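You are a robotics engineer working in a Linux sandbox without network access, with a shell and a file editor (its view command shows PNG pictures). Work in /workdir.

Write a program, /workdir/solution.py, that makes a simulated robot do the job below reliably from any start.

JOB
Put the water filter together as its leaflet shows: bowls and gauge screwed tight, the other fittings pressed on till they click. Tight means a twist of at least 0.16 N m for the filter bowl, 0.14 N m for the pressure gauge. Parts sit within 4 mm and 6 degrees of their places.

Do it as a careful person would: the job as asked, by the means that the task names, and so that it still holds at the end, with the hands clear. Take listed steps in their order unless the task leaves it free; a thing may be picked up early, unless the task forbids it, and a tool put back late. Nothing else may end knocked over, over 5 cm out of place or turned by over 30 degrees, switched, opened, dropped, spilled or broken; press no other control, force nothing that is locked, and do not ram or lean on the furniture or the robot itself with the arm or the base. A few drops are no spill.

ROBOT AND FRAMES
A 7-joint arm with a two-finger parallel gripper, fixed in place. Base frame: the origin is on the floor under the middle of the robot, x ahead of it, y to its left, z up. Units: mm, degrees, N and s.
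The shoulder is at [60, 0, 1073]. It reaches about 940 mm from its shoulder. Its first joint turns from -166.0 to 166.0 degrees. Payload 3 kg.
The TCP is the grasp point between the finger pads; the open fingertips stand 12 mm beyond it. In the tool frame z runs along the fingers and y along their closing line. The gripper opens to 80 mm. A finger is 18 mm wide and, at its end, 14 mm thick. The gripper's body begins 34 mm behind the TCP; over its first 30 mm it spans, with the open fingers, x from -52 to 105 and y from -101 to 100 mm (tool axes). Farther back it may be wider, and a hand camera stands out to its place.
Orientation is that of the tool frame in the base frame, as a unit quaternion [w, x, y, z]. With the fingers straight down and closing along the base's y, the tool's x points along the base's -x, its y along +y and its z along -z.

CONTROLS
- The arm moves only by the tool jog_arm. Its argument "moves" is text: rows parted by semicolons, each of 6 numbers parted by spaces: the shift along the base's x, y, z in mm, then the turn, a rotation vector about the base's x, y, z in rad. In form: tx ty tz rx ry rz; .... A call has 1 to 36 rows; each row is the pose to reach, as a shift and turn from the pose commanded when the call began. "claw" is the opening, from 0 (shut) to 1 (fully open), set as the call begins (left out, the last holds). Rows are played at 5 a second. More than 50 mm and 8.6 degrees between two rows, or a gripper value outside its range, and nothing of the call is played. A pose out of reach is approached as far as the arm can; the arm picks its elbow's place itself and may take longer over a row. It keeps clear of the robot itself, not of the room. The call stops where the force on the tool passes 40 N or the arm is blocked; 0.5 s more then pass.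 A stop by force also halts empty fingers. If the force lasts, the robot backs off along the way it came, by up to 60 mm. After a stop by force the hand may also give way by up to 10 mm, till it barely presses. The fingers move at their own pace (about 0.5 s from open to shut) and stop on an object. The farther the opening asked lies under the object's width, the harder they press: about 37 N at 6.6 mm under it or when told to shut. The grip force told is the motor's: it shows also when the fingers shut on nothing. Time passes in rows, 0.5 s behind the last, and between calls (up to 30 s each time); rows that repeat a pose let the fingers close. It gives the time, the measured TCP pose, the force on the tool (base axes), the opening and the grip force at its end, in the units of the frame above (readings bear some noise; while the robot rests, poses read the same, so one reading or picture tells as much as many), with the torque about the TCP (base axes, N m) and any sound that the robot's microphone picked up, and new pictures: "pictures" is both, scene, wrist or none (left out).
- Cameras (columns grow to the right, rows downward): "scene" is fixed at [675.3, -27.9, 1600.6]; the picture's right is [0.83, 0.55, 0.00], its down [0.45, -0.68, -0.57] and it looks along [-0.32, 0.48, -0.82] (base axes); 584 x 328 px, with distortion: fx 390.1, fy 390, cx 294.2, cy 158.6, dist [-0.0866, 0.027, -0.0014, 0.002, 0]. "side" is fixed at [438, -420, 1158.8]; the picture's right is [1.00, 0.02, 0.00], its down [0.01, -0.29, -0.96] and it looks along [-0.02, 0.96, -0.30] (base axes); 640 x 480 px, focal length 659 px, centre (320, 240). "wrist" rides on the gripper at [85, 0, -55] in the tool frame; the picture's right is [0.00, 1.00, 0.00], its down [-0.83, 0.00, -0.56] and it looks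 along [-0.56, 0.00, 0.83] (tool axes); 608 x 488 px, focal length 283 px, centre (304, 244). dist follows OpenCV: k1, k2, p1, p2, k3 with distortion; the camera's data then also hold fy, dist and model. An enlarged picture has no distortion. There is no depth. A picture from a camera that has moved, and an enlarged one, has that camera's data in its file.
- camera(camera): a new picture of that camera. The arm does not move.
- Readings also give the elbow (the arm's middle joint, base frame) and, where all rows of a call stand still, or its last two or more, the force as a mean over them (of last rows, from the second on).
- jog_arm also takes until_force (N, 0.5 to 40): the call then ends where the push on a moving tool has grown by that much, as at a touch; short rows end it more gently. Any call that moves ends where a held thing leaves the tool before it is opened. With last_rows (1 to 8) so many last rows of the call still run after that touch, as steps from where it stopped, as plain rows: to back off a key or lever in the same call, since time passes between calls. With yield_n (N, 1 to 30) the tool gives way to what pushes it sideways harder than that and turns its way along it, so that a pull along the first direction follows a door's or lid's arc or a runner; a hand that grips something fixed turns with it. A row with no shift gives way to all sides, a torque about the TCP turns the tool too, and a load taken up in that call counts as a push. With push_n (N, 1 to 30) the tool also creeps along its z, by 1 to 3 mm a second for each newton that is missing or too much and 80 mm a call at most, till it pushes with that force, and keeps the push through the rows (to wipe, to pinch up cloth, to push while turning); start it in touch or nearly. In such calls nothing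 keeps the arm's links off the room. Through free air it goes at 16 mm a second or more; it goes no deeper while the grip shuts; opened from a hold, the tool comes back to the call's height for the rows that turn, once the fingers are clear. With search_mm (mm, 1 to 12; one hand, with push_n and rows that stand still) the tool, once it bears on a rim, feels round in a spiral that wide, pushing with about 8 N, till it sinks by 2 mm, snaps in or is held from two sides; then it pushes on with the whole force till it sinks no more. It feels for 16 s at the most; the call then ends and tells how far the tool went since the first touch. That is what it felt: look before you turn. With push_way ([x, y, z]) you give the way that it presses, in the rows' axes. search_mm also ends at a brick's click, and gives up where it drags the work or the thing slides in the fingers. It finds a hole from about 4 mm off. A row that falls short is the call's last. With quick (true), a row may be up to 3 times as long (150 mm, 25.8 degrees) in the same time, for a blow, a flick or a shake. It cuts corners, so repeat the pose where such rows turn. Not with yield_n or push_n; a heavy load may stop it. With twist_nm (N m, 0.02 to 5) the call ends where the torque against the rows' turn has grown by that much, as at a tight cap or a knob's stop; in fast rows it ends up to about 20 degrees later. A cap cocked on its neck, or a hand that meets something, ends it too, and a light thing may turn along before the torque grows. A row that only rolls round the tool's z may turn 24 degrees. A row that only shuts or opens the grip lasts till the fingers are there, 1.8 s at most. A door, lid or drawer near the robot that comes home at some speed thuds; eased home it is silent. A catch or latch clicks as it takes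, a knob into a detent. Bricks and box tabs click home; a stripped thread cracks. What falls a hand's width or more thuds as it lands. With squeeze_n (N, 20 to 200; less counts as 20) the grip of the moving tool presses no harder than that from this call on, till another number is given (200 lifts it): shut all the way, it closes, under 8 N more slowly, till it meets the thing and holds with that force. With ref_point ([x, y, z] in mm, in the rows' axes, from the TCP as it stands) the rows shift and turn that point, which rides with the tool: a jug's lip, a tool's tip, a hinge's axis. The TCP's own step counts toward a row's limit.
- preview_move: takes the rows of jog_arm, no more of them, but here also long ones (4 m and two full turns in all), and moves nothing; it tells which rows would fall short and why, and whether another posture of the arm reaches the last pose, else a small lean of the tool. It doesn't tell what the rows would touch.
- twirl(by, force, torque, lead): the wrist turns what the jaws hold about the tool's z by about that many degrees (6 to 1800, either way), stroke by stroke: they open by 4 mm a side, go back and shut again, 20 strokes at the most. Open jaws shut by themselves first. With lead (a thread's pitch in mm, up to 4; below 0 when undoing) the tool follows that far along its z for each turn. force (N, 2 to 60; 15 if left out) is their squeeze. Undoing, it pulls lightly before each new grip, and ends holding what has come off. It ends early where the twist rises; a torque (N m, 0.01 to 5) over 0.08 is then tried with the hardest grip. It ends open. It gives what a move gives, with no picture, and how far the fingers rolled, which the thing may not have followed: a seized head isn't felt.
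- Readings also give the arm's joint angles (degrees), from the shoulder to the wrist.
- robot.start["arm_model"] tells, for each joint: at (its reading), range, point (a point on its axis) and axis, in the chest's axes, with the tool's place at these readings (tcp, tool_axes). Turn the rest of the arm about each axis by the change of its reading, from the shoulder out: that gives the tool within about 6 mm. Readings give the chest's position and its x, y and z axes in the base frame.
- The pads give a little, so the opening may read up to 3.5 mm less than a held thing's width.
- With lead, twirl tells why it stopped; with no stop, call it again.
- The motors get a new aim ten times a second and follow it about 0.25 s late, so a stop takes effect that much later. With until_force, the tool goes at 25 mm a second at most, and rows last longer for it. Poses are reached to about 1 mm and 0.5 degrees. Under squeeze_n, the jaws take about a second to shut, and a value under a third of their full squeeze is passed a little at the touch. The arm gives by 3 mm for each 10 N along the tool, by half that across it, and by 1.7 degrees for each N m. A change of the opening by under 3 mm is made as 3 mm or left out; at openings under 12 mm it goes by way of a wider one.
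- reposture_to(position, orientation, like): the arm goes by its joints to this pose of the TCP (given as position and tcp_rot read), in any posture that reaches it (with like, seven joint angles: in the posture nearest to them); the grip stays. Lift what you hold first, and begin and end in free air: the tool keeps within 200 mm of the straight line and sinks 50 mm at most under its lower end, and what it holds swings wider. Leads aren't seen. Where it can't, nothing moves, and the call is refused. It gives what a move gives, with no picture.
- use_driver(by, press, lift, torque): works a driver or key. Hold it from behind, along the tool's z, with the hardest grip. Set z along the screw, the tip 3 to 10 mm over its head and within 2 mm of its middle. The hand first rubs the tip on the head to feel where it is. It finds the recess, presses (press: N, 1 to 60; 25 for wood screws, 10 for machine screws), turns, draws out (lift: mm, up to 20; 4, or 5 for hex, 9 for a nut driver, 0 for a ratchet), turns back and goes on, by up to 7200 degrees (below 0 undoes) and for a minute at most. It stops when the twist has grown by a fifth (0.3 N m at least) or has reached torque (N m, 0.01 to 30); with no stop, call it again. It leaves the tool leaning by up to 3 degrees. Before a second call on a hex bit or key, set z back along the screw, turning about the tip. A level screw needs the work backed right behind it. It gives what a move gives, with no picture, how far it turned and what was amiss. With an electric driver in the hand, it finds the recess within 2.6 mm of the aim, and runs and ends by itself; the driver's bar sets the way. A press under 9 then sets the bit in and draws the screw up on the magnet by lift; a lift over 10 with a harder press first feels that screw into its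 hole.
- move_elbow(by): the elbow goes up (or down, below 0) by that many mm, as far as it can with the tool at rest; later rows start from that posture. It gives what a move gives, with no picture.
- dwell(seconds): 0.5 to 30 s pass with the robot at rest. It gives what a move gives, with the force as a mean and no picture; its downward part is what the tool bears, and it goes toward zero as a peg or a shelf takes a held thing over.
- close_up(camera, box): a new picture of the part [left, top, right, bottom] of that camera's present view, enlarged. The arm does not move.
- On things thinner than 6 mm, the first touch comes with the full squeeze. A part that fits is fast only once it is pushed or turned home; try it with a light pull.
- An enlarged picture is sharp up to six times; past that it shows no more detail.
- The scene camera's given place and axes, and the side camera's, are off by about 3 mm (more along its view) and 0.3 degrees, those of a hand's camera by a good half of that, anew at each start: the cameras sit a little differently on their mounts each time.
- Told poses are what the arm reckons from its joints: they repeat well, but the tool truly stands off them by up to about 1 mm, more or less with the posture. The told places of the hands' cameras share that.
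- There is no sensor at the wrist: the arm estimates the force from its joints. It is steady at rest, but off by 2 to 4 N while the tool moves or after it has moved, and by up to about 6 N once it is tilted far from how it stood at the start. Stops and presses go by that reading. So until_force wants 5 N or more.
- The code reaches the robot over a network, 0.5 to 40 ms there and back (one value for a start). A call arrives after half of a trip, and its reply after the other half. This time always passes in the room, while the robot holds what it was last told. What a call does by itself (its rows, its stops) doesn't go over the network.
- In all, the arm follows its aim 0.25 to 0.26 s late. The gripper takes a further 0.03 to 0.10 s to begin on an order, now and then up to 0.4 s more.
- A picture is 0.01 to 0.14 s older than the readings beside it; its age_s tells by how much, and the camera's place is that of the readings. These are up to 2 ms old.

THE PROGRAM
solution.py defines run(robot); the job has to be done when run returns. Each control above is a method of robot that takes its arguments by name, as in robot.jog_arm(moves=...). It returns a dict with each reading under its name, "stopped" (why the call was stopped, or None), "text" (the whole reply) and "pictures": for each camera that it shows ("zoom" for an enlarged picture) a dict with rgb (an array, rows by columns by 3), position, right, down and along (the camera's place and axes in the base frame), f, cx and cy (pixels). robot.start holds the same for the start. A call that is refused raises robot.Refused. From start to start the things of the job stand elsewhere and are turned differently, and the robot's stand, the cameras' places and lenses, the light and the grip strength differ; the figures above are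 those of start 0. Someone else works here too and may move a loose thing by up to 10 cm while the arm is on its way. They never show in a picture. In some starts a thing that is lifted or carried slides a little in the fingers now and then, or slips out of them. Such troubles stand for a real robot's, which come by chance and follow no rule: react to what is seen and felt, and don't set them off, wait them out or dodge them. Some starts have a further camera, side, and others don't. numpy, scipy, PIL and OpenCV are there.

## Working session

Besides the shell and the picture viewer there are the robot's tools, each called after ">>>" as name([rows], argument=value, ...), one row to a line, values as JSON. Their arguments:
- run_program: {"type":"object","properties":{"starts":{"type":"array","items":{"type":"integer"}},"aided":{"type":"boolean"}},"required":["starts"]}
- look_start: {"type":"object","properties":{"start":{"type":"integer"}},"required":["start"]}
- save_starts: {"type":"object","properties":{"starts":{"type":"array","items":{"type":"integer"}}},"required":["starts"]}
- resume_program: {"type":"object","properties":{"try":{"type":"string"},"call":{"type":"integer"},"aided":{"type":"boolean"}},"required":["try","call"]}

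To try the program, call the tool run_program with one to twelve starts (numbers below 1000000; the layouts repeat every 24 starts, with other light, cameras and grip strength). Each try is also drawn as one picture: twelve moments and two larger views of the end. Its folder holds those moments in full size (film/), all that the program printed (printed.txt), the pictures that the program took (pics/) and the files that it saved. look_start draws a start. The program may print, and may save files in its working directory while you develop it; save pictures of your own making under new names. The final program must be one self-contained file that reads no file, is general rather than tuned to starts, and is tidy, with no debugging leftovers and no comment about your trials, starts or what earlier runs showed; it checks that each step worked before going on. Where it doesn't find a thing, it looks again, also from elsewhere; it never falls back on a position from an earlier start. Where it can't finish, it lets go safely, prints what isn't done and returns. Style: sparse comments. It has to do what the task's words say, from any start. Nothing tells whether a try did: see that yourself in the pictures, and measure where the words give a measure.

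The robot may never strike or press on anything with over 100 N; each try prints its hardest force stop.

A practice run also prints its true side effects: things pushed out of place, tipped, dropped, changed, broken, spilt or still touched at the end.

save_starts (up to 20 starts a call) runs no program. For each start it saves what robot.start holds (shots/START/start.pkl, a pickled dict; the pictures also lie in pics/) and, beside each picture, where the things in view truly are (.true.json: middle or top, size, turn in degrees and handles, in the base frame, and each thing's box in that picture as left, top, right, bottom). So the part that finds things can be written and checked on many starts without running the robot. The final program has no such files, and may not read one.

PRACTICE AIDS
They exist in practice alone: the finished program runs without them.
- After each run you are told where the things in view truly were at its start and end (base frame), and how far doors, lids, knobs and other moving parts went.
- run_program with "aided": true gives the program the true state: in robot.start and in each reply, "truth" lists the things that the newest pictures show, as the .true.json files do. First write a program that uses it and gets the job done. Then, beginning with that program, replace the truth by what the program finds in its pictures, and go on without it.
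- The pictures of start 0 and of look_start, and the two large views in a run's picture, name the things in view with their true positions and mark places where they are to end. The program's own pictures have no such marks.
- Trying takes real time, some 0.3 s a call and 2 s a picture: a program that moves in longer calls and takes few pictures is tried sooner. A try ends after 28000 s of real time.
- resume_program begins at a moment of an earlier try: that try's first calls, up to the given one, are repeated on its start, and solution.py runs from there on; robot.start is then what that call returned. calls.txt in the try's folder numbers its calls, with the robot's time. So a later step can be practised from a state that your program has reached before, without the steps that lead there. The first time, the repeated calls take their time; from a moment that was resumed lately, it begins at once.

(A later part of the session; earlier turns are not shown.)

View /workdir/tmp/lk.png

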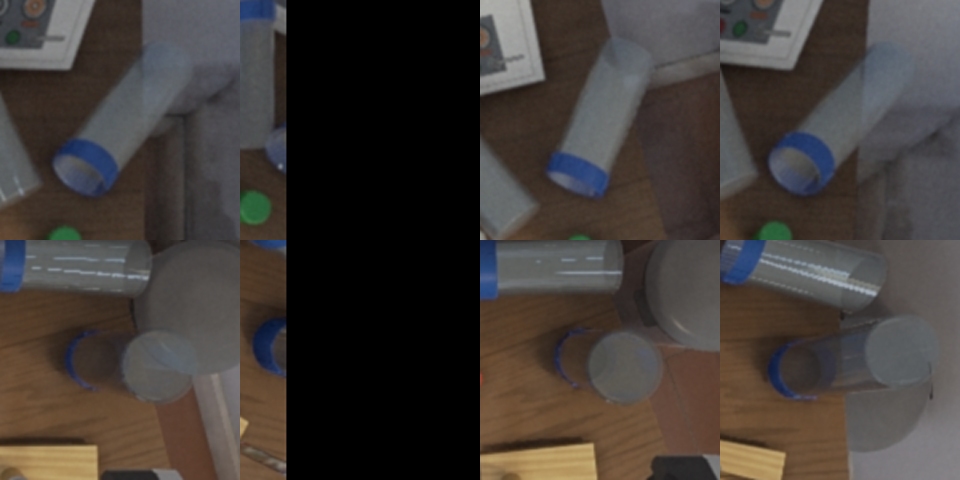

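```bash
cd /workdir && ls && wc -l prog/*.py
```

```text
__pycache__
an.py
build.sh
col.py
dev
geo1.py
geo2.py
h.py
hold.py
hs.py
hs2.py
ih.py
inc.py
lay.py
lg.sh
lk.py
m.py
mk.sh
mont.py
pd.py
pd2.py
pics
prog
prog_v1
prog_v2
ps.py
pt.py
pv.py
pv2.py
resume.py
runs
shots
sl.py
solution.py
src
st.py
start0
t1.py
t10.py
t11.py
t12.py
t13.py
t14.py
t15.py
t16.py
t17.py
t18.py
t19.py
t2.py
t3.py
t4.py
t5.py
t6.py
t7.py
t8.py
t9.py
tmp
tr.sh
v.sh
vt.py
why.py
wv.py
  152 prog/a_geo.py
  198 prog/b_things.py
  320 prog/c_vision.py
   58 prog/d_arm.py
  208 prog/e_plan.py
  147 prog/f_hand.py
  264 prog/g_world.py
  320 prog/h_job.py
 1667 total
```

```bash
cd /workdir && cat prog/a_geo.py prog/b_things.py
```

```text
"""Puts the water filter together, finding everything with the wrist camera.

Lengths are in mm. A pose is a 4x4 matrix; a part's frame lies in the middle of
its open end, with z along its axis.
"""
from contextlib import suppress
from dataclasses import dataclass, field, replace
from functools import cached_property

import cv2
import numpy as np
from scipy.ndimage import maximum_filter1d
from scipy.spatial.transform import Rotation, Slerp

TABLE = 730.0
X, Y, Z = np.eye(3)
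inv = np.linalg.inv
norm = np.linalg.norm


class Trouble(Exception):
    """Something went otherwise than planned."""


class FellShort(Trouble):
    """The arm's joints didn't allow a move."""


# ---------------------------------------------------------------- geometry

def unit(v):
    return v / (norm(v, axis=-1, keepdims=True) + 1e-12)


def rotation(vector):
    return Rotation.from_rotvec(vector).as_matrix()


def rotvec(R):
    return Rotation.from_matrix(R).as_rotvec()


def pose(R, p):
    R, p = np.asarray(R, float), np.asarray(p, float)
    T = np.zeros(np.broadcast_shapes(R.shape[:-2], p.shape[:-1]) + (4, 4))
    T[..., :3, :3], T[..., :3, 3], T[..., 3, 3] = R, p, 1
    return T


def shift(x=0.0, y=0.0, z=0.0):
    return pose(np.eye(3), np.stack(np.broadcast_arrays(x, y, z), -1))


def turn(axis, degrees):
    return pose(rotation(np.radians(degrees)[..., None] * axis), np.zeros(3))


def apply(T, points):
    return np.asarray(points, float) @ np.swapaxes(T[..., :3, :3], -1, -2) + (
        T[:3, 3] if T.ndim == 2 else T[..., None, :3, 3])


def angle(a, b):
    return np.degrees(np.arccos(np.clip(np.sum(unit(a) * unit(b), -1), -1, 1)))


def heading(v):
    return np.degrees(np.arctan2(v[1], v[0]))


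def apart(A, B):
    """The distance and the angle between poses."""
    return (norm(A[..., :3, 3] - B[..., :3, 3], axis=-1),
            np.degrees(norm(rotvec(A[..., :3, :3] @ np.swapaxes(B[..., :3, :3], -1, -2)), axis=-1)))


def tool_pose(reading):
    w, x, y, z = reading["tcp_rot"]
    return pose(Rotation.from_quat([x, y, z, w]).as_matrix(), reading["position"])


DOWN = turn(Y, 180)


@dataclass(eq=False)
class Solid:
    """A box, or a cylinder along its z."""
    frame: np.ndarray
    half: np.ndarray
    is_round: bool = False
    colour: str = None
    rims: bool = True

    def moved(self, T):
        return Solid(T @ self.frame, self.half, self.is_round, self.colour, self.rims)

    def entry(self, origins, ways):
        """How far along each ray the solid begins; inf for a miss."""
        R = inv(self.frame[:3, :3]).T
        o, d = (origins - self.frame[:3, 3]) @ R / self.half, ways @ R / self.half + 1e-12
        o, d = np.broadcast_arrays(o, d)
        near, far = (-np.sign(d) - o) / d, (np.sign(d) - o) / d
        if self.is_round:
            a, b, c = ((u[..., :2] * v[..., :2]).sum(-1) for u, v in ((d, d), (o, d), (o, o)))
            square = b * b - a * (c - 1)
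            root = np.sqrt(np.abs(square)) * np.sign(square)
            near[..., :2], far[..., :2] = ((-b - root) / a)[..., None], ((-b + root) / a)[..., None]
        near, far = near.max(-1), far.min(-1)
        return np.where((near < far) & (far > 0), near, np.inf)

    def surface(self, step):
        sides = [np.linspace(-1, 1, int(2 * h / step) + 2) for h in self.half]
        grid = np.stack(np.meshgrid(*sides), -1).reshape(-1, 3)
        grid = grid[np.abs(grid).max(1) > 0.999]
        if self.is_round:
            grid[:, :2] = unit(grid[:, :2]) * np.abs(grid[:, :2]).max(1, keepdims=True)
        return apply(self.frame, grid * self.half)


def rod(radius, start, end, colour=None, rims=True):
    start, end = np.array(start, float), np.array(end, float)
    z = unit(end - start)
    x = unit(np.cross(z, X if abs(z[1]) > 0.9 else Y))
    frame = pose(np.stack([x, np.cross(z, x), z], 1), (start + end) / 2)
    return Solid(frame, np.array([radius, radius, norm(end - start) / 2]), True, colour, rims)


def post(radius, low, high, colour=None, x=0, y=0):
    return rod(radius, (x, y, low), (x, y, high), colour)


def block(low, high):
    low, high = np.array(low, float), np.array(high, float)
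    return Solid(shift(*(low + high) / 2), np.abs(high - low) / 2)


def skin(solids, step):
    """Points on the outside of the solids."""
    points = np.concatenate([solid.surface(step) for solid in solids])
    for solid in solids:
        depth = solid.half * ([0.7, 0.7, 1] if solid.is_round else 1) - np.abs(apply(inv(solid.frame), points))
        points = points[depth.min(1) < 1]
    return points[np.unique(np.round(points / step * 2), axis=0, return_index=True)[1]]


def border(block_, colour):
    """The edges of a block's top, each as start, end, outward way and the colour inside."""
    corners = apply(block_.frame, block_.half * [(-1, -1, 1), (1, -1, 1), (1, 1, 1), (-1, 1, 1)])
    return [(a, b, unit(np.cross(b - a, block_.frame[:3, 2])), colour)
            for a, b in zip(corners, np.roll(corners, -1, 0))]


# ---------------------------------------------------------------- the things

@dataclass(eq=False)
class Kind:
    """A thing's shape. It is spotted by its marks, foremost the first, or `top` when upright."""
    name: str
    marks: list
    details: list = field(default_factory=list)
    rests: list = field(default_factory=lambda: [UPRIGHT])
    edges: list = field(default_factory=list)
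    count: int = 1
    is_round: bool = False
    reversible: bool = False
    slack: float = 3.0
    sure: float = 0.4
    headings: int = 24
    grips: list = field(default_factory=list)
    top: Solid = None

    @property
    def solids(self):
        return self.marks + self.details

    @cached_property
    def middle(self):
        spans = [apply(solid.frame, [-solid.half, solid.half]) for solid in self.solids]
        return (np.min(spans, (0, 1)) + np.max(spans, (0, 1))) / 2

    @property
    def is_squat(self):
        return self.middle[2] < 20

    @cached_property
    def skin(self):
        return skin(self.solids, 8)

    @cached_property
    def tumbles(self):
        """Poses at any tilt and height, as on top of other things."""
        tilts = range(0, 91 if self.reversible else 181, 30 if self.is_squat or not self.is_round else 15)
        tilted = [turn(Y, tilt) @ turn(Z, spin) for tilt in tilts
                  for spin in ((0,) if self.is_round or tilt % 180 == 0 else (0, 90, 180, 270))]
        return [shift(z=lift - apply(T, self.skin)[:, 2].min()) @ T for T in tilted for lift in (0, 16, 32, 48)]

    @cached_property
    def symmetries(self):
        if not self.is_round:
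            return UPRIGHT[None]
        spins = turn(Z, np.arange(24) * 15)
        flip = shift(*2 * self.middle) @ DOWN
        return np.concatenate([spins, flip @ spins]) if self.reversible else spins


@dataclass(eq=False)
class Grip:
    """A spot to close the fingers on, along the frame's y."""
    frame: np.ndarray
    width: float
    cost: float = 0.0
    exact: bool = True


@dataclass(eq=False)
class Thing:
    kind: Kind
    pose: np.ndarray
    seat: "Seat" = None
    turned: float = 0.0
    doubts: int = 0

    @property
    def solids(self):
        return [solid.moved(self.pose) for solid in self.kind.solids]

    @property
    def middle(self):
        return apply(self.pose, self.kind.middle)

    def trouble(self, what):
        self.doubts += 1
        return Trouble(f"the {self.kind.name} {what}")


UPRIGHT = np.eye(4)


def round_part(name, radius, height, marks, details, levels, count=1, reversible=False):
    rests = [UPRIGHT, shift(z=radius) @ turn(Y, 90)] + [shift(z=height) @ DOWN] * (not reversible)
    grips = [Grip(shift(z=level), 2 * radius, 0.4 * rank) for rank, level in enumerate(levels)]
    return Kind(name, marks, details, rests, count=count, is_round=True, reversible=reversible, grips=grips)


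def cartridge(name, colour):
    return round_part(name, 19, 95, [post(19, 0, 95, colour)], [], (79, 85, 68, 48), reversible=True)


def fitting(name, radius, height, colour):
    details = [post(radius - 1.5, height - 1.5, height, colour), BORE]
    return round_part(name, radius, height, [post(radius, 0, height - 1.5, colour)], details,
                      (height - 8, height - 11, 5))


BORE = post(6.5, -0.2, 0.2, "dark")
SEAL = round_part("seal", 15, 12, [post(15, 0, 12, "red")], [], (11.5, 13.5, 6), count=3, reversible=True)
SEDIMENT = cartridge("sediment cartridge", "white")
CARBON = cartridge("carbon cartridge", "black")
CERAMIC = cartridge("ceramic cartridge", "orange")
BOWL = round_part("filter bowl", 28.5, 132, [post(29, 0, 18, "blue"), post(28.2, 18, 132, "clear")], [],
                  (119, 124, 105, 66, 30, 10), count=3)
BOWL.top = post(28.2, 131, 132, "clear")
GAUGE = round_part("pressure gauge", 15, 28, [post(13, 27.8, 28.3, "white"), post(15, 0, 24, "black")],
                   [post(15.1, 24, 26.5), BORE], (17, 21, 14, 6))
KNOB = fitting("tap knob", 15, 24, "green")
CAP = fitting("drain cap", 11, 20, "red")
ELBOW = Kind("inlet elbow", [post(12, 0, 30.5, "blue"), rod(5, (11, 0, 24), (26, 0, 24), "blue")],
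             [post(10.5, 30.5, 32, "blue")],
             [shift(z=12) @ turn(Y, 17) @ turn(X, side) for side in (90, -90)] + [UPRIGHT],
             grips=[Grip(turn(Z, skew) @ shift(7, 0, 21) @ turn(Z, side), 38, exact=not skew)
                    for skew in (0, 17, -17) for side in (90, -90)]
             + [Grip(shift(z=16) @ turn(X, side) @ turn(Z, flip), 32, 0.5, exact=False)
                for side in (90, -90) for flip in (0, 180)])
ARCH = [(0, 0, 115), (3.4, 0, 128), (12.5, 0, 137), (25, 0, 140.5),
        (40, 0, 140.5), (52.5, 0, 137), (61.6, 0, 128), (65, 0, 115)]
SPOUT = Kind("spout",
             [post(12, 27.5, 28.5, "steel")] + [rod(5.2, a, b, "steel", rims=False) for a, b in zip(ARCH, ARCH[1:])],
             [post(12, 0, 27.5, "mirror"), rod(5.2, (0, 0, 28.5), ARCH[0], "mirror", rims=False),
              rod(5.2, ARCH[-1], (65, 0, 96), "mirror", rims=False)],
             [shift(z=11.5)] + [shift(z=12) @ turn(X, side) for side in (93, -93)],
             headings=72,
             grips=[Grip(shift(x, 0, level) @ turn(Z, way + side), 10.4, exact=not way)
                    for x, level, way in ((4, 125, 0), (0, 60, 90)) for side in (0, 180)])
HOLDER = Kind("spout holder", [], [block((-30, -33, 0), (85, 33, 11)), post(6, 11, 25)])

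DECK, NECK, FRONT_ROW, BACK_ROW = 32.0, 48.0, -42.0, 26.0
STUBS = {"green": 52, "red": 0, "blue": -104, "black": -52, "white": 104}
POSTS = {"white": -85, "black": 0, "orange": 85}
BASE = Kind("filter base",
            [post(16.4, DECK, DECK + 0.5, colour, x, FRONT_ROW) for colour, x in STUBS.items()]
            + [post(24.25, DECK, NECK - 1.5, "white", x, BACK_ROW) for x in POSTS.values()],
            [post(6.2, DECK, DECK + 14, None, x, FRONT_ROW) for x in STUBS.values()]
            + [post(6.5, DECK, 80, None, x, BACK_ROW) for x in POSTS.values()]
            + [block((-127, -67, 0), (127, 67, DECK))],
            edges=[edge for colour, x in POSTS.items()
                   for edge in border(block((x - 20, -16.2, DECK), (x + 20, -7.2, DECK + 0.5)), colour)],
            slack=6, headings=90,
            grips=[Grip(shift(0, BACK_ROW, NECK - 1) @ turn(Z, side), 48.5) for side in (0, 180)])


@dataclass(eq=False)
class Seat:
    """A part's place on the base. It meets its post `lead_in` above that, its thread `thread` above."""
    kind: Kind
    place: np.ndarray
    lead_in: float
    thread: float = 0.0
    turns: float = 0.0
    clicks: bool = False


def front_seat(kind, colour, heading=0, **how):
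    return Seat(kind, shift(STUBS[colour], FRONT_ROW, DECK) @ turn(Z, heading), 14, **how)


STEPS = [
    [Seat(SEAL, shift(x, BACK_ROW, NECK), 32) for x in POSTS.values()],
    [Seat(kind, shift(x, BACK_ROW, NECK + 12), 20) for kind, x in zip((SEDIMENT, CARBON, CERAMIC), POSTS.values())],
    [Seat(BOWL, shift(x, BACK_ROW, DECK), 16, thread=8, turns=2) for x in sorted(POSTS.values(), key=abs)],
    [front_seat(GAUGE, "black", thread=6, turns=3)],
    [front_seat(CAP, "red", clicks=True)],
    [front_seat(KNOB, "green", clicks=True), front_seat(ELBOW, "blue", 180, clicks=True)],
    [front_seat(SPOUT, "white", clicks=True)],
]
SEATS = [seat for step in STEPS for seat in step]
PARTS = [CERAMIC, SEDIMENT, CARBON, BOWL, SEAL, KNOB, CAP, ELBOW, GAUGE, SPOUT]

LEAN = shift(z=5) @ turn(X, 61)
LEAFLET = Kind("leaflet", [Solid(LEAN @ shift(195, 12, -1), np.array([10, 10, 1]), colour="white")],
               [block((-210, 0, -3), (210, 297, 0)).moved(LEAN), block((-210, 20, 0), (210, 193, 25))],
               edges=[edge for k, edge in enumerate(border(block((-210, 0, -3), (210, 90, 0)).moved(LEAN), "white"))
                      if k != 2],
               count=2, slack=7, sure=0.65, headings=180)
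LIDS = [Kind("jar lid", [post(27.5, 0, 16, colour)], count=8, is_round=True) for colour in ("red", "yellow")]


def fingers(opening):
    """Solids that cover the two fingers, in the tool's frame."""
    pad = block((-9, 0, -7), (9, 14, 12))
    shank = block((-10.5, -7, -12), (10.5, 7, 10)).moved(shift(y=13, z=-13) @ turn(X, 35))
    root = block((-11, 8, -34), (11, 27, -18))
    return [solid.moved(turn(Z, side) @ shift(y=opening / 2)) for side in (0, 180) for solid in (pad, shank, root)]


HAND = [block((-21, -102, -55), (21, 102, -34)), block((-26, -102, -78), (26, 102, -55)),
        block((-31, -96, -105), (31, 96, -78)), block((-52, -17, -82), (-29, 17, -40)),
        block((-15, -15, -12), (15, 15, 12)).moved(shift(93, 0, -66) @ turn(Y, -34)),
        rod(7, (30, 0, -93), (84, 0, -71)), post(45, -165, -105), block((-40, -90, -146), (40, -30, -106))]
```

```bash
cd /workdir && cat prog/c_vision.py
```

```text
# ---------------------------------------------------------------- vision

# Bounds on log(red/green), log(blue/green) and the brightest channel.
COLOURS = {
    "red": ((0.66, 2.5), (-0.42, 0.2), (30, 999)),
    "orange": ((0.4, 0.72), (-1.0, -0.44), (65, 999)),
    "yellow": ((0.0, 0.36), (-2.5, -0.7), (80, 999)),
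    "green": ((-2.0, -0.35), (-1.0, -0.15), (25, 999)),
    "blue": ((-1.2, -0.17), (0.24, 1.3), (30, 999)),
    "black": ((-0.12, 0.12), (-0.1, 0.2), (1, 95)),
    "white": ((-0.08, 0.09), (-0.12, 0.08), (125, 999)),
    "steel": ((-0.1, 0.1), (-0.1, 0.14), (55, 999)),
    "clear": ((-0.25, 0.11), (-0.1, 0.3), (50, 999)),
    "pad": ((-0.15, 0.15), (-0.15, 0.2), (1, 100)),
    "dark": ((-3, 3), (-3, 3), (1, 45)),
    "mirror": ((-3, 3), (-3, 3), (1, 999)),
}
RESTING = (30, 30, 0.001, 0.001, 0.001, 30)
TUMBLED = (30, 30, 10, 20, 20, 30)


def shades(rgb):
    logs = np.log(rgb + 4)
    return np.stack([logs[..., 0] - logs[..., 1], logs[..., 2] - logs[..., 1], 0.4 * logs.max(-1)], -1)


def limits(colour):
    red, blue, bright = COLOURS[colour]
    return np.array([red, blue, 0.4 * np.log(np.add(bright, 4))], np.float32).T


def likeness(shade, bounds):
    beyond = np.maximum(bounds[..., 0, :] - shade, shade - bounds[..., 1, :]).max(-1)
    return np.clip(1 - beyond / 0.1, 0, 1)


class View:
    """A picture, with its camera and the fingers that stand in it."""

    def __init__(self, picture, tool, opening, offset, gain):
        self.rgb = cv2.GaussianBlur(np.asarray(picture["rgb"], np.float32) * np.float32(gain), (0, 0), 0.6)
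        self.axes = np.array([picture["right"], picture["down"], picture["along"]], float)
        self.eye = np.array(picture["position"], float) + tool[:3, :3] @ offset
        self.f, self.centre = picture["f"], np.array([picture["cx"], picture["cy"]]) - 0.5
        self.size = np.array(self.rgb.shape[1::-1])
        self.tool = tool
        self.fingers = [Solid(tool @ s.frame, s.half + 1.5) for s in fingers(opening)]

    def project(self, points):
        local = (points - self.eye) @ self.axes.T
        depth = np.maximum(local[..., 2], 1)
        return self.centre + self.f * local[..., :2] / depth[..., None], depth

    def rays(self, pixels):
        return unit((pixels - self.centre) / self.f @ self.axes[:2] + self.axes[2])

    def within(self, pixels):
        return ((pixels > 3) & (pixels < self.size - 4)).all(-1)

    def sample(self, pixels):
        flat = np.clip(pixels, -1, self.size).astype(np.float32).reshape(-1, 2)
        rows = np.resize(flat, (len(flat) // 1000 + 1, 1000, 2))
        rgb = cv2.remap(self.rgb, rows, None, cv2.INTER_LINEAR, borderMode=cv2.BORDER_REPLICATE)
        return rgb.reshape(-1, 3)[:len(flat)].reshape(pixels.shape[:-1] + (3,))


def outline(solids, edges, poses, eye, n):
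    """Points on the outline as seen from the eye, their outward ways, lengths and colours."""
    eye = apply(inv(poses), eye[None])
    steps = (np.arange(n) + 0.5) / n * 2 - 1
    pieces = []
    for solid in solids:
        if not (solid.colour and solid.is_round):
            continue
        radius, _, half = solid.half
        axis, middle = solid.frame[:3, 2], solid.frame[:3, 3]
        height = ((eye - middle) @ axis)[..., None]
        aside = eye - middle - height * axis + 1e-6 * solid.frame[:3, 0]
        front = unit(aside)
        side = np.cross(axis, front)
        limb = np.arccos(np.minimum(1, radius / norm(aside, axis=-1, keepdims=True)))
        for end in (-1, 1):
            out = np.cos(limb) * front + end * np.sin(limb) * side
            if half > 1:
                pieces.append((middle + radius * out + half * steps[:, None] * axis, axis, out,
                               2 * half / n * (limb > 0), solid.colour))
            if solid.rims:
                facing = end * height > half
                arc = np.where(facing, np.pi - limb, limb)
                around = arc * steps[:, None] + np.pi * facing
                out = np.cos(around) * front + np.sin(around) * side
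                along = np.cross(axis, out)
                point = middle + radius * out + end * half * axis
                away = radius * out + end * half * axis
                pieces.append((point, along, away, 2 * arc * radius / n, solid.colour))
    for start, end, out, colour in edges:
        pieces.append(((start + end) / 2 + steps[:, None] * (end - start) / 2, unit(end - start), out,
                       norm(end - start) / n, colour))
    points, along, out, length = (
        np.concatenate([np.broadcast_to(piece[k], (len(poses), n, 3)) for piece in pieces], 1) for k in range(4))
    across = np.cross(along, unit(points - eye))
    length = length[..., 0] * norm(across, axis=-1)
    across = unit(across) * np.sign((across * out).sum(-1, keepdims=True))
    colours = np.repeat([piece[4] for piece in pieces], n)
    return apply(poses, points), across @ poses[:, :3, :3].transpose(0, 2, 1), length, colours


def bounds_of(colours):
    names, index = np.unique(colours, return_inverse=True)
    return np.array([limits(name) for name in names])[index]


def agreement(view, points, outward, bounds, slack):
    """How well each point lies between the thing's colour and another, from 0 to 1."""
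    inner, outer = (shades(view.sample(view.project(points + side * slack * outward)[0])) for side in (-1, 1))
    contrast = np.minimum(1, norm(inner - outer, axis=-1) / 0.16)
    return likeness(inner, bounds) * contrast * (1 - 0.35 * likeness(outer, bounds))


def seen_outline(kind, T, view, others, n=20):
    """The part of the outline that nothing hides and that has no like colour behind it."""
    points, outward, length, colours = outline(kind.solids, kind.edges, T[None], view.eye, n)
    points, outward, length = points[0], outward[0], length[0]
    pixels, depth = view.project(points)
    seen = view.within(pixels) & (length > 1e-3)
    aside = outward * np.maximum(0.8, 1.5 * depth / view.f)[:, None]
    rays = np.stack([points, points + aside, points - aside]) - view.eye
    own = [solid.moved(T) for solid in kind.solids]
    for solid in own + others:
        middle = solid.frame[:3, 3] - view.eye
        if norm(np.cross(unit(rays[1]), middle), axis=1).min() < norm(solid.half) + 3:
            entry = solid.entry(view.eye, rays)
            seen &= entry[0] > 1 - 1.2 / depth
            if solid not in own:
                seen &= (entry[1] > 1) & ((entry[2] == np.inf) | (colours != solid.colour))
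            seen &= (entry[1] == np.inf) | (colours != solid.colour)
    return points[seen], outward[seen], length[seen], colours[seen]


def find_edges(view, points, outward, colours, reach):
    """For each point the plane through the eye and the nearest fitting edge, and its weight."""
    pixels, depth = view.project(points)
    rays = unit(points - view.eye)
    along = unit(view.project(points + 0.1 * np.cross(rays, outward))[0] - pixels)
    normal = along[:, ::-1] * [1, -1]
    normal *= np.sign((normal * (view.project(points + 0.1 * outward)[0] - pixels)).sum(1, keepdims=True))
    spread = np.maximum(reach * view.f / depth, 1.5)[:, None]
    span = int(min(1.6 * spread.max(), 60)) + 4
    steps = np.arange(-span, span + 1)
    profile = view.sample(pixels[:, None] + steps[:, None] * normal[:, None])
    like = likeness(shades(profile), bounds_of(colours)[:, None])
    change = norm(profile[:, 3:-1] - profile[:, 1:-3], axis=-1) / (profile[:, 2:-2].max(-1) + 40)
    slope = norm(profile[:, 3:-1] - profile[:, 1:-3], axis=-1)
    merit = np.minimum(change, 0.15 + 0.2 * change) * (0.1 + like[:, :-4]) * (1 - 0.6 * like[:, 4:])
    merit[:, 1:-1] *= (slope[:, 1:-1] >= slope[:, :-2]) & (slope[:, 1:-1] >= slope[:, 2:])
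    merit *= np.exp(-(steps[2:-2] / spread) ** 2)
    best = merit[:, 1:-1].argmax(1) + 1
    rows = np.arange(len(best))
    before, at, after = (slope[rows, best + k] for k in (-1, 0, 1))
    offset = steps[best + 2] + np.clip(0.5 * (after - before) / (2 * at - before - after + 1e-6), -0.5, 0.5)
    found = pixels + offset[:, None] * normal
    planes = unit(np.cross(view.rays(found), view.rays(found + along)))
    return planes, np.minimum(1, merit[rows, best] / 0.1)


def fit(kind, T, views, others, reach, spread=RESTING, frame=None):
    """Moves the pose onto the edges in the views, by about `spread` (mm, degrees) in `frame`."""
    if frame is None:
        frame = shift(*Thing(kind, T).middle)
    stiffness = np.diag(1 / (np.array(spread) * np.repeat([1, np.pi / 180], 3)) ** 2)
    local, move = inv(frame) @ T, np.zeros(6)
    stiffness[3:, 3:] += 1e6 * kind.is_round * np.outer(local[:3, 2], local[:3, 2])
    for scale in (1, 0.6, 0.3, 0.15):
        data = []
        for view in views:
            points, outward, length, colours = seen_outline(kind, T, view, others + view.fingers)
            if len(points):
                planes, weight = find_edges(view, points, outward, colours, reach * scale)
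                pixel = view.project(points)[1] / view.f
                data.append((apply(inv(T), points), planes @ frame[:3, :3], planes @ (view.eye - frame[:3, 3]),
                             pixel, weight * np.minimum(1, length / pixel / 3)))
        if not data:
            break
        points, planes, level, pixel, weight = map(np.concatenate, zip(*data))
        for _ in range(4):
            arms = apply(pose(rotation(move[3:]), np.zeros(3)) @ local, points)
            miss = level - ((arms + move[:3]) * planes).sum(1)
            J = np.hstack([planes, np.cross(arms, planes)])
            trust = weight / (1 + (miss / np.maximum(0.6 * pixel, reach * scale / 3)) ** 2) / (0.8 * pixel) ** 2
            move += np.linalg.solve(J.T * trust @ J + stiffness, J.T @ (trust * miss) - stiffness @ move)
        T = frame @ pose(rotation(move[3:]), move[:3]) @ local
    return T


def judge(kind, T, views, others):
    """How well the views bear the pose out (0 to 1), and the length and the share of outline that they show."""
    good = total = share = 0.0
    for view in views:
        points, outward, length, colours = seen_outline(kind, T, view, others + view.fingers)
        if len(points):
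            slack = np.maximum(1.2, 1.6 * view.project(points)[1] / view.f)[:, None]
            good += length @ agreement(view, points, outward, bounds_of(colours), slack)
            total += length.sum()
            share += length.sum() / outline(kind.solids, kind.edges, T[None], view.eye, 4)[2].sum()
    return good / (total + 10), total, share


def best_fit(kind, starts, views, others, *how):
    """The best of the fits from several starts, and its score."""
    fits = [fit(kind, T, views, others, *how) for T in starts]
    return max(((T, judge(kind, T, views, others)[0]) for T in fits), key=lambda entry: entry[1])


def guesses(kind, rest, view, others, around):
    """Likely poses of a thing that rests this way, with a rough score for each."""
    key = (kind.top if kind.top and rest is UPRIGHT else kind.marks[0]).moved(rest)
    anchor = key.frame[:3, 3]
    level = TABLE + anchor[2]
    pixel = max(view.eye[2] - level, 60) / view.f
    like = likeness(shades(view.rgb), limits(key.colour))
    near, wide = (cv2.GaussianBlur(like, (0, 0), min(30, k * key.half[0] / pixel)) for k in (0.6, 1.8))
    step = max(1, round(kind.slack / pixel))
    pixels = np.argwhere(near[::step, ::step] > 0.015)[:, ::-1] * step
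    rays = view.rays(pixels)
    distance = (level - view.eye[2]) / np.minimum(rays[:, 2], -1e-3)
    spots = view.eye + rays * distance[:, None]
    free = norm(spots[:, :2] - around[0], axis=1) < around[1]
    for solid in others + view.fingers:
        if solid.colour != "clear":
            free[free] = solid.entry(view.eye, rays[free]) > distance[free] + 8
    count = 1 if kind.is_round and abs(rest[2, 2]) > 0.9 else kind.headings
    stands_out = (near - 0.8 * wide)[pixels[free, 1], pixels[free, 0]]
    spots = spots[free][np.argsort(-stands_out)[:max(1000, 30000 // count)]]
    turned = turn(Z, np.arange(count) * 360 / count) @ shift(*-anchor) @ rest
    poses = (shift(*spots.T)[:, None] @ turned).reshape(-1, 4, 4)
    scores = np.zeros(len(poses))
    alive = np.arange(len(poses))
    for n, keep in ((2, 1500), (8, 300)):
        for batch in np.array_split(alive, len(alive) // 4000 + 1):
            if len(batch):
                points, outward, length, colours = outline(kind.marks, kind.edges, poses[batch], view.eye, n)
                good = agreement(view, points, outward, bounds_of(colours), kind.slack)
                shown = length * view.within(view.project(points)[0])
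                scores[batch] = (good * shown).sum(1) / np.maximum(shown.sum(1), 0.6 * length.sum(1))
        alive = alive[np.argsort(-scores[alive])[:keep]]
    return poses[alive], scores[alive]


def overlaps(thing, others):
    """Whether the thing would stand inside another. It may stand on a block or around a post."""
    core = np.array([apply(s.frame, [(0, 0, -0.6 * s.half[2]), (0, 0, 0), (0, 0, 0.6 * s.half[2])])
                     for s in thing.solids[:2]]).reshape(-1, 3)
    grow = min(thing.kind.solids[0].half[0], 15) / 2
    sizes = (0.8 * s.half + grow if s.colour and s.half[2] > 1 else s.half * (not s.is_round) for s in others)
    return any((np.abs(apply(inv(s.frame), core)) < size).all(1).any() for s, size in zip(others, sizes))


def candidates(kind, rests, count, views, others, around):
    """The likeliest distinct poses for each way of resting, with their rough scores."""
    for rest in rests:
        poses, scores = map(np.concatenate, zip(*(guesses(kind, rest, view, others, around) for view in views)))
        middles = apply(poses, kind.middle[None])[:, 0]
        for _ in range(count):
            if scores.max(initial=0) > 0.2:
                best = scores.argmax()
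                yield poses[best], scores[best]
                alike = np.trace(poses[:, :3, :3] @ poses[best, :3, :3].T, axis1=1, axis2=2) > 2.5
                scores[alike & (norm(middles - middles[best], axis=1) < 4 * kind.slack)] = 0


def detect(kind, count, views, others, around, hints=(), tumbled=False):
    """Up to `count` things of a kind that the views show within a circle, the surest first."""
    starts = [(T, RESTING) for T in hints]
    starts += [(T, RESTING) for T, _ in candidates(kind, kind.rests, count + 3, views, others, around)]
    if tumbled:
        odd = sorted(candidates(kind, kind.tumbles, 2, views, others, around), key=lambda entry: -entry[1])
        starts += [(T, TUMBLED) for T, _ in odd[:40]]
    rated = []
    for T, spread in starts:
        T = fit(kind, T, views, others, 2 * kind.slack, spread)
        score, length, _ = judge(kind, T, views, others)
        score -= 0.12 * (spread is TUMBLED)
        if score > kind.sure and apply(T, kind.skin)[:, 2].min() > TABLE - 4:
            rated.append(((score - 0.35) * length, Thing(kind, T)))
    found = []
    for _, thing in sorted(rated, key=lambda entry: -entry[0]):
        if len(found) < count and not overlaps(thing, others + [s for t in found for s in t.solids]):
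            found.append(thing)
    return found


def neck_gain(views, base):
    """The gains that give the base's white necks their usual shade."""
    spots = apply(base.pose, [(x + 15 * np.cos(a), BACK_ROW + 15 * np.sin(a), NECK)
                              for x in POSTS.values() for a in np.arange(12) * np.pi / 6])
    pixels = [view.project(spots)[0] for view in views]
    whites = np.concatenate([view.sample(p)[view.within(p)] for view, p in zip(views, pixels)])
    return np.array([190, 188, 180]) / np.percentile(whites, 60, axis=0)


def white_gain(view, opening):
    """The gains that make the fingers' white a neutral grey."""
    spots = [(8.7, side * (opening / 2 + 12), z) for side in (-1, 1) for z in np.arange(-3, 6)]
    return 165 / np.median(view.sample(view.project(apply(view.tool, spots))[0]), 0)


def camera_offset(view, opening):
    """How far the camera stands off its told place (tool axes), from the edges of the pads."""
    lines = [((8.7, 9.5, -5), (8.7, 9.5, 6), Y), ((-7, 8.2, -6.2), (7, 8.2, -6.2), Y),
             ((8.7, 1.5, 9.3), (8.7, 7, 9.3), Z), ((-8.7, 1.5, -6.2), (-8.7, 7, -6.2), -X)]
    edges = [((np.array(a) + Y * opening / 2) * mirror, (np.array(b) + Y * opening / 2) * mirror, out * mirror, "pad")
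             for a, b, out in lines for mirror in ((1, 1, 1), (1, -1, 1))]
    pads = Kind("pads", [], edges=edges)
    view.fingers = []
    T = view.tool
    for reach in (4, 1):
        T = fit(pads, T, [view], [], reach, (10, 10, 10, 0.01, 0.01, 0.01), T)
    return (inv(T) @ view.tool)[:3, 3], judge(pads, T, [view], [])[0]
```

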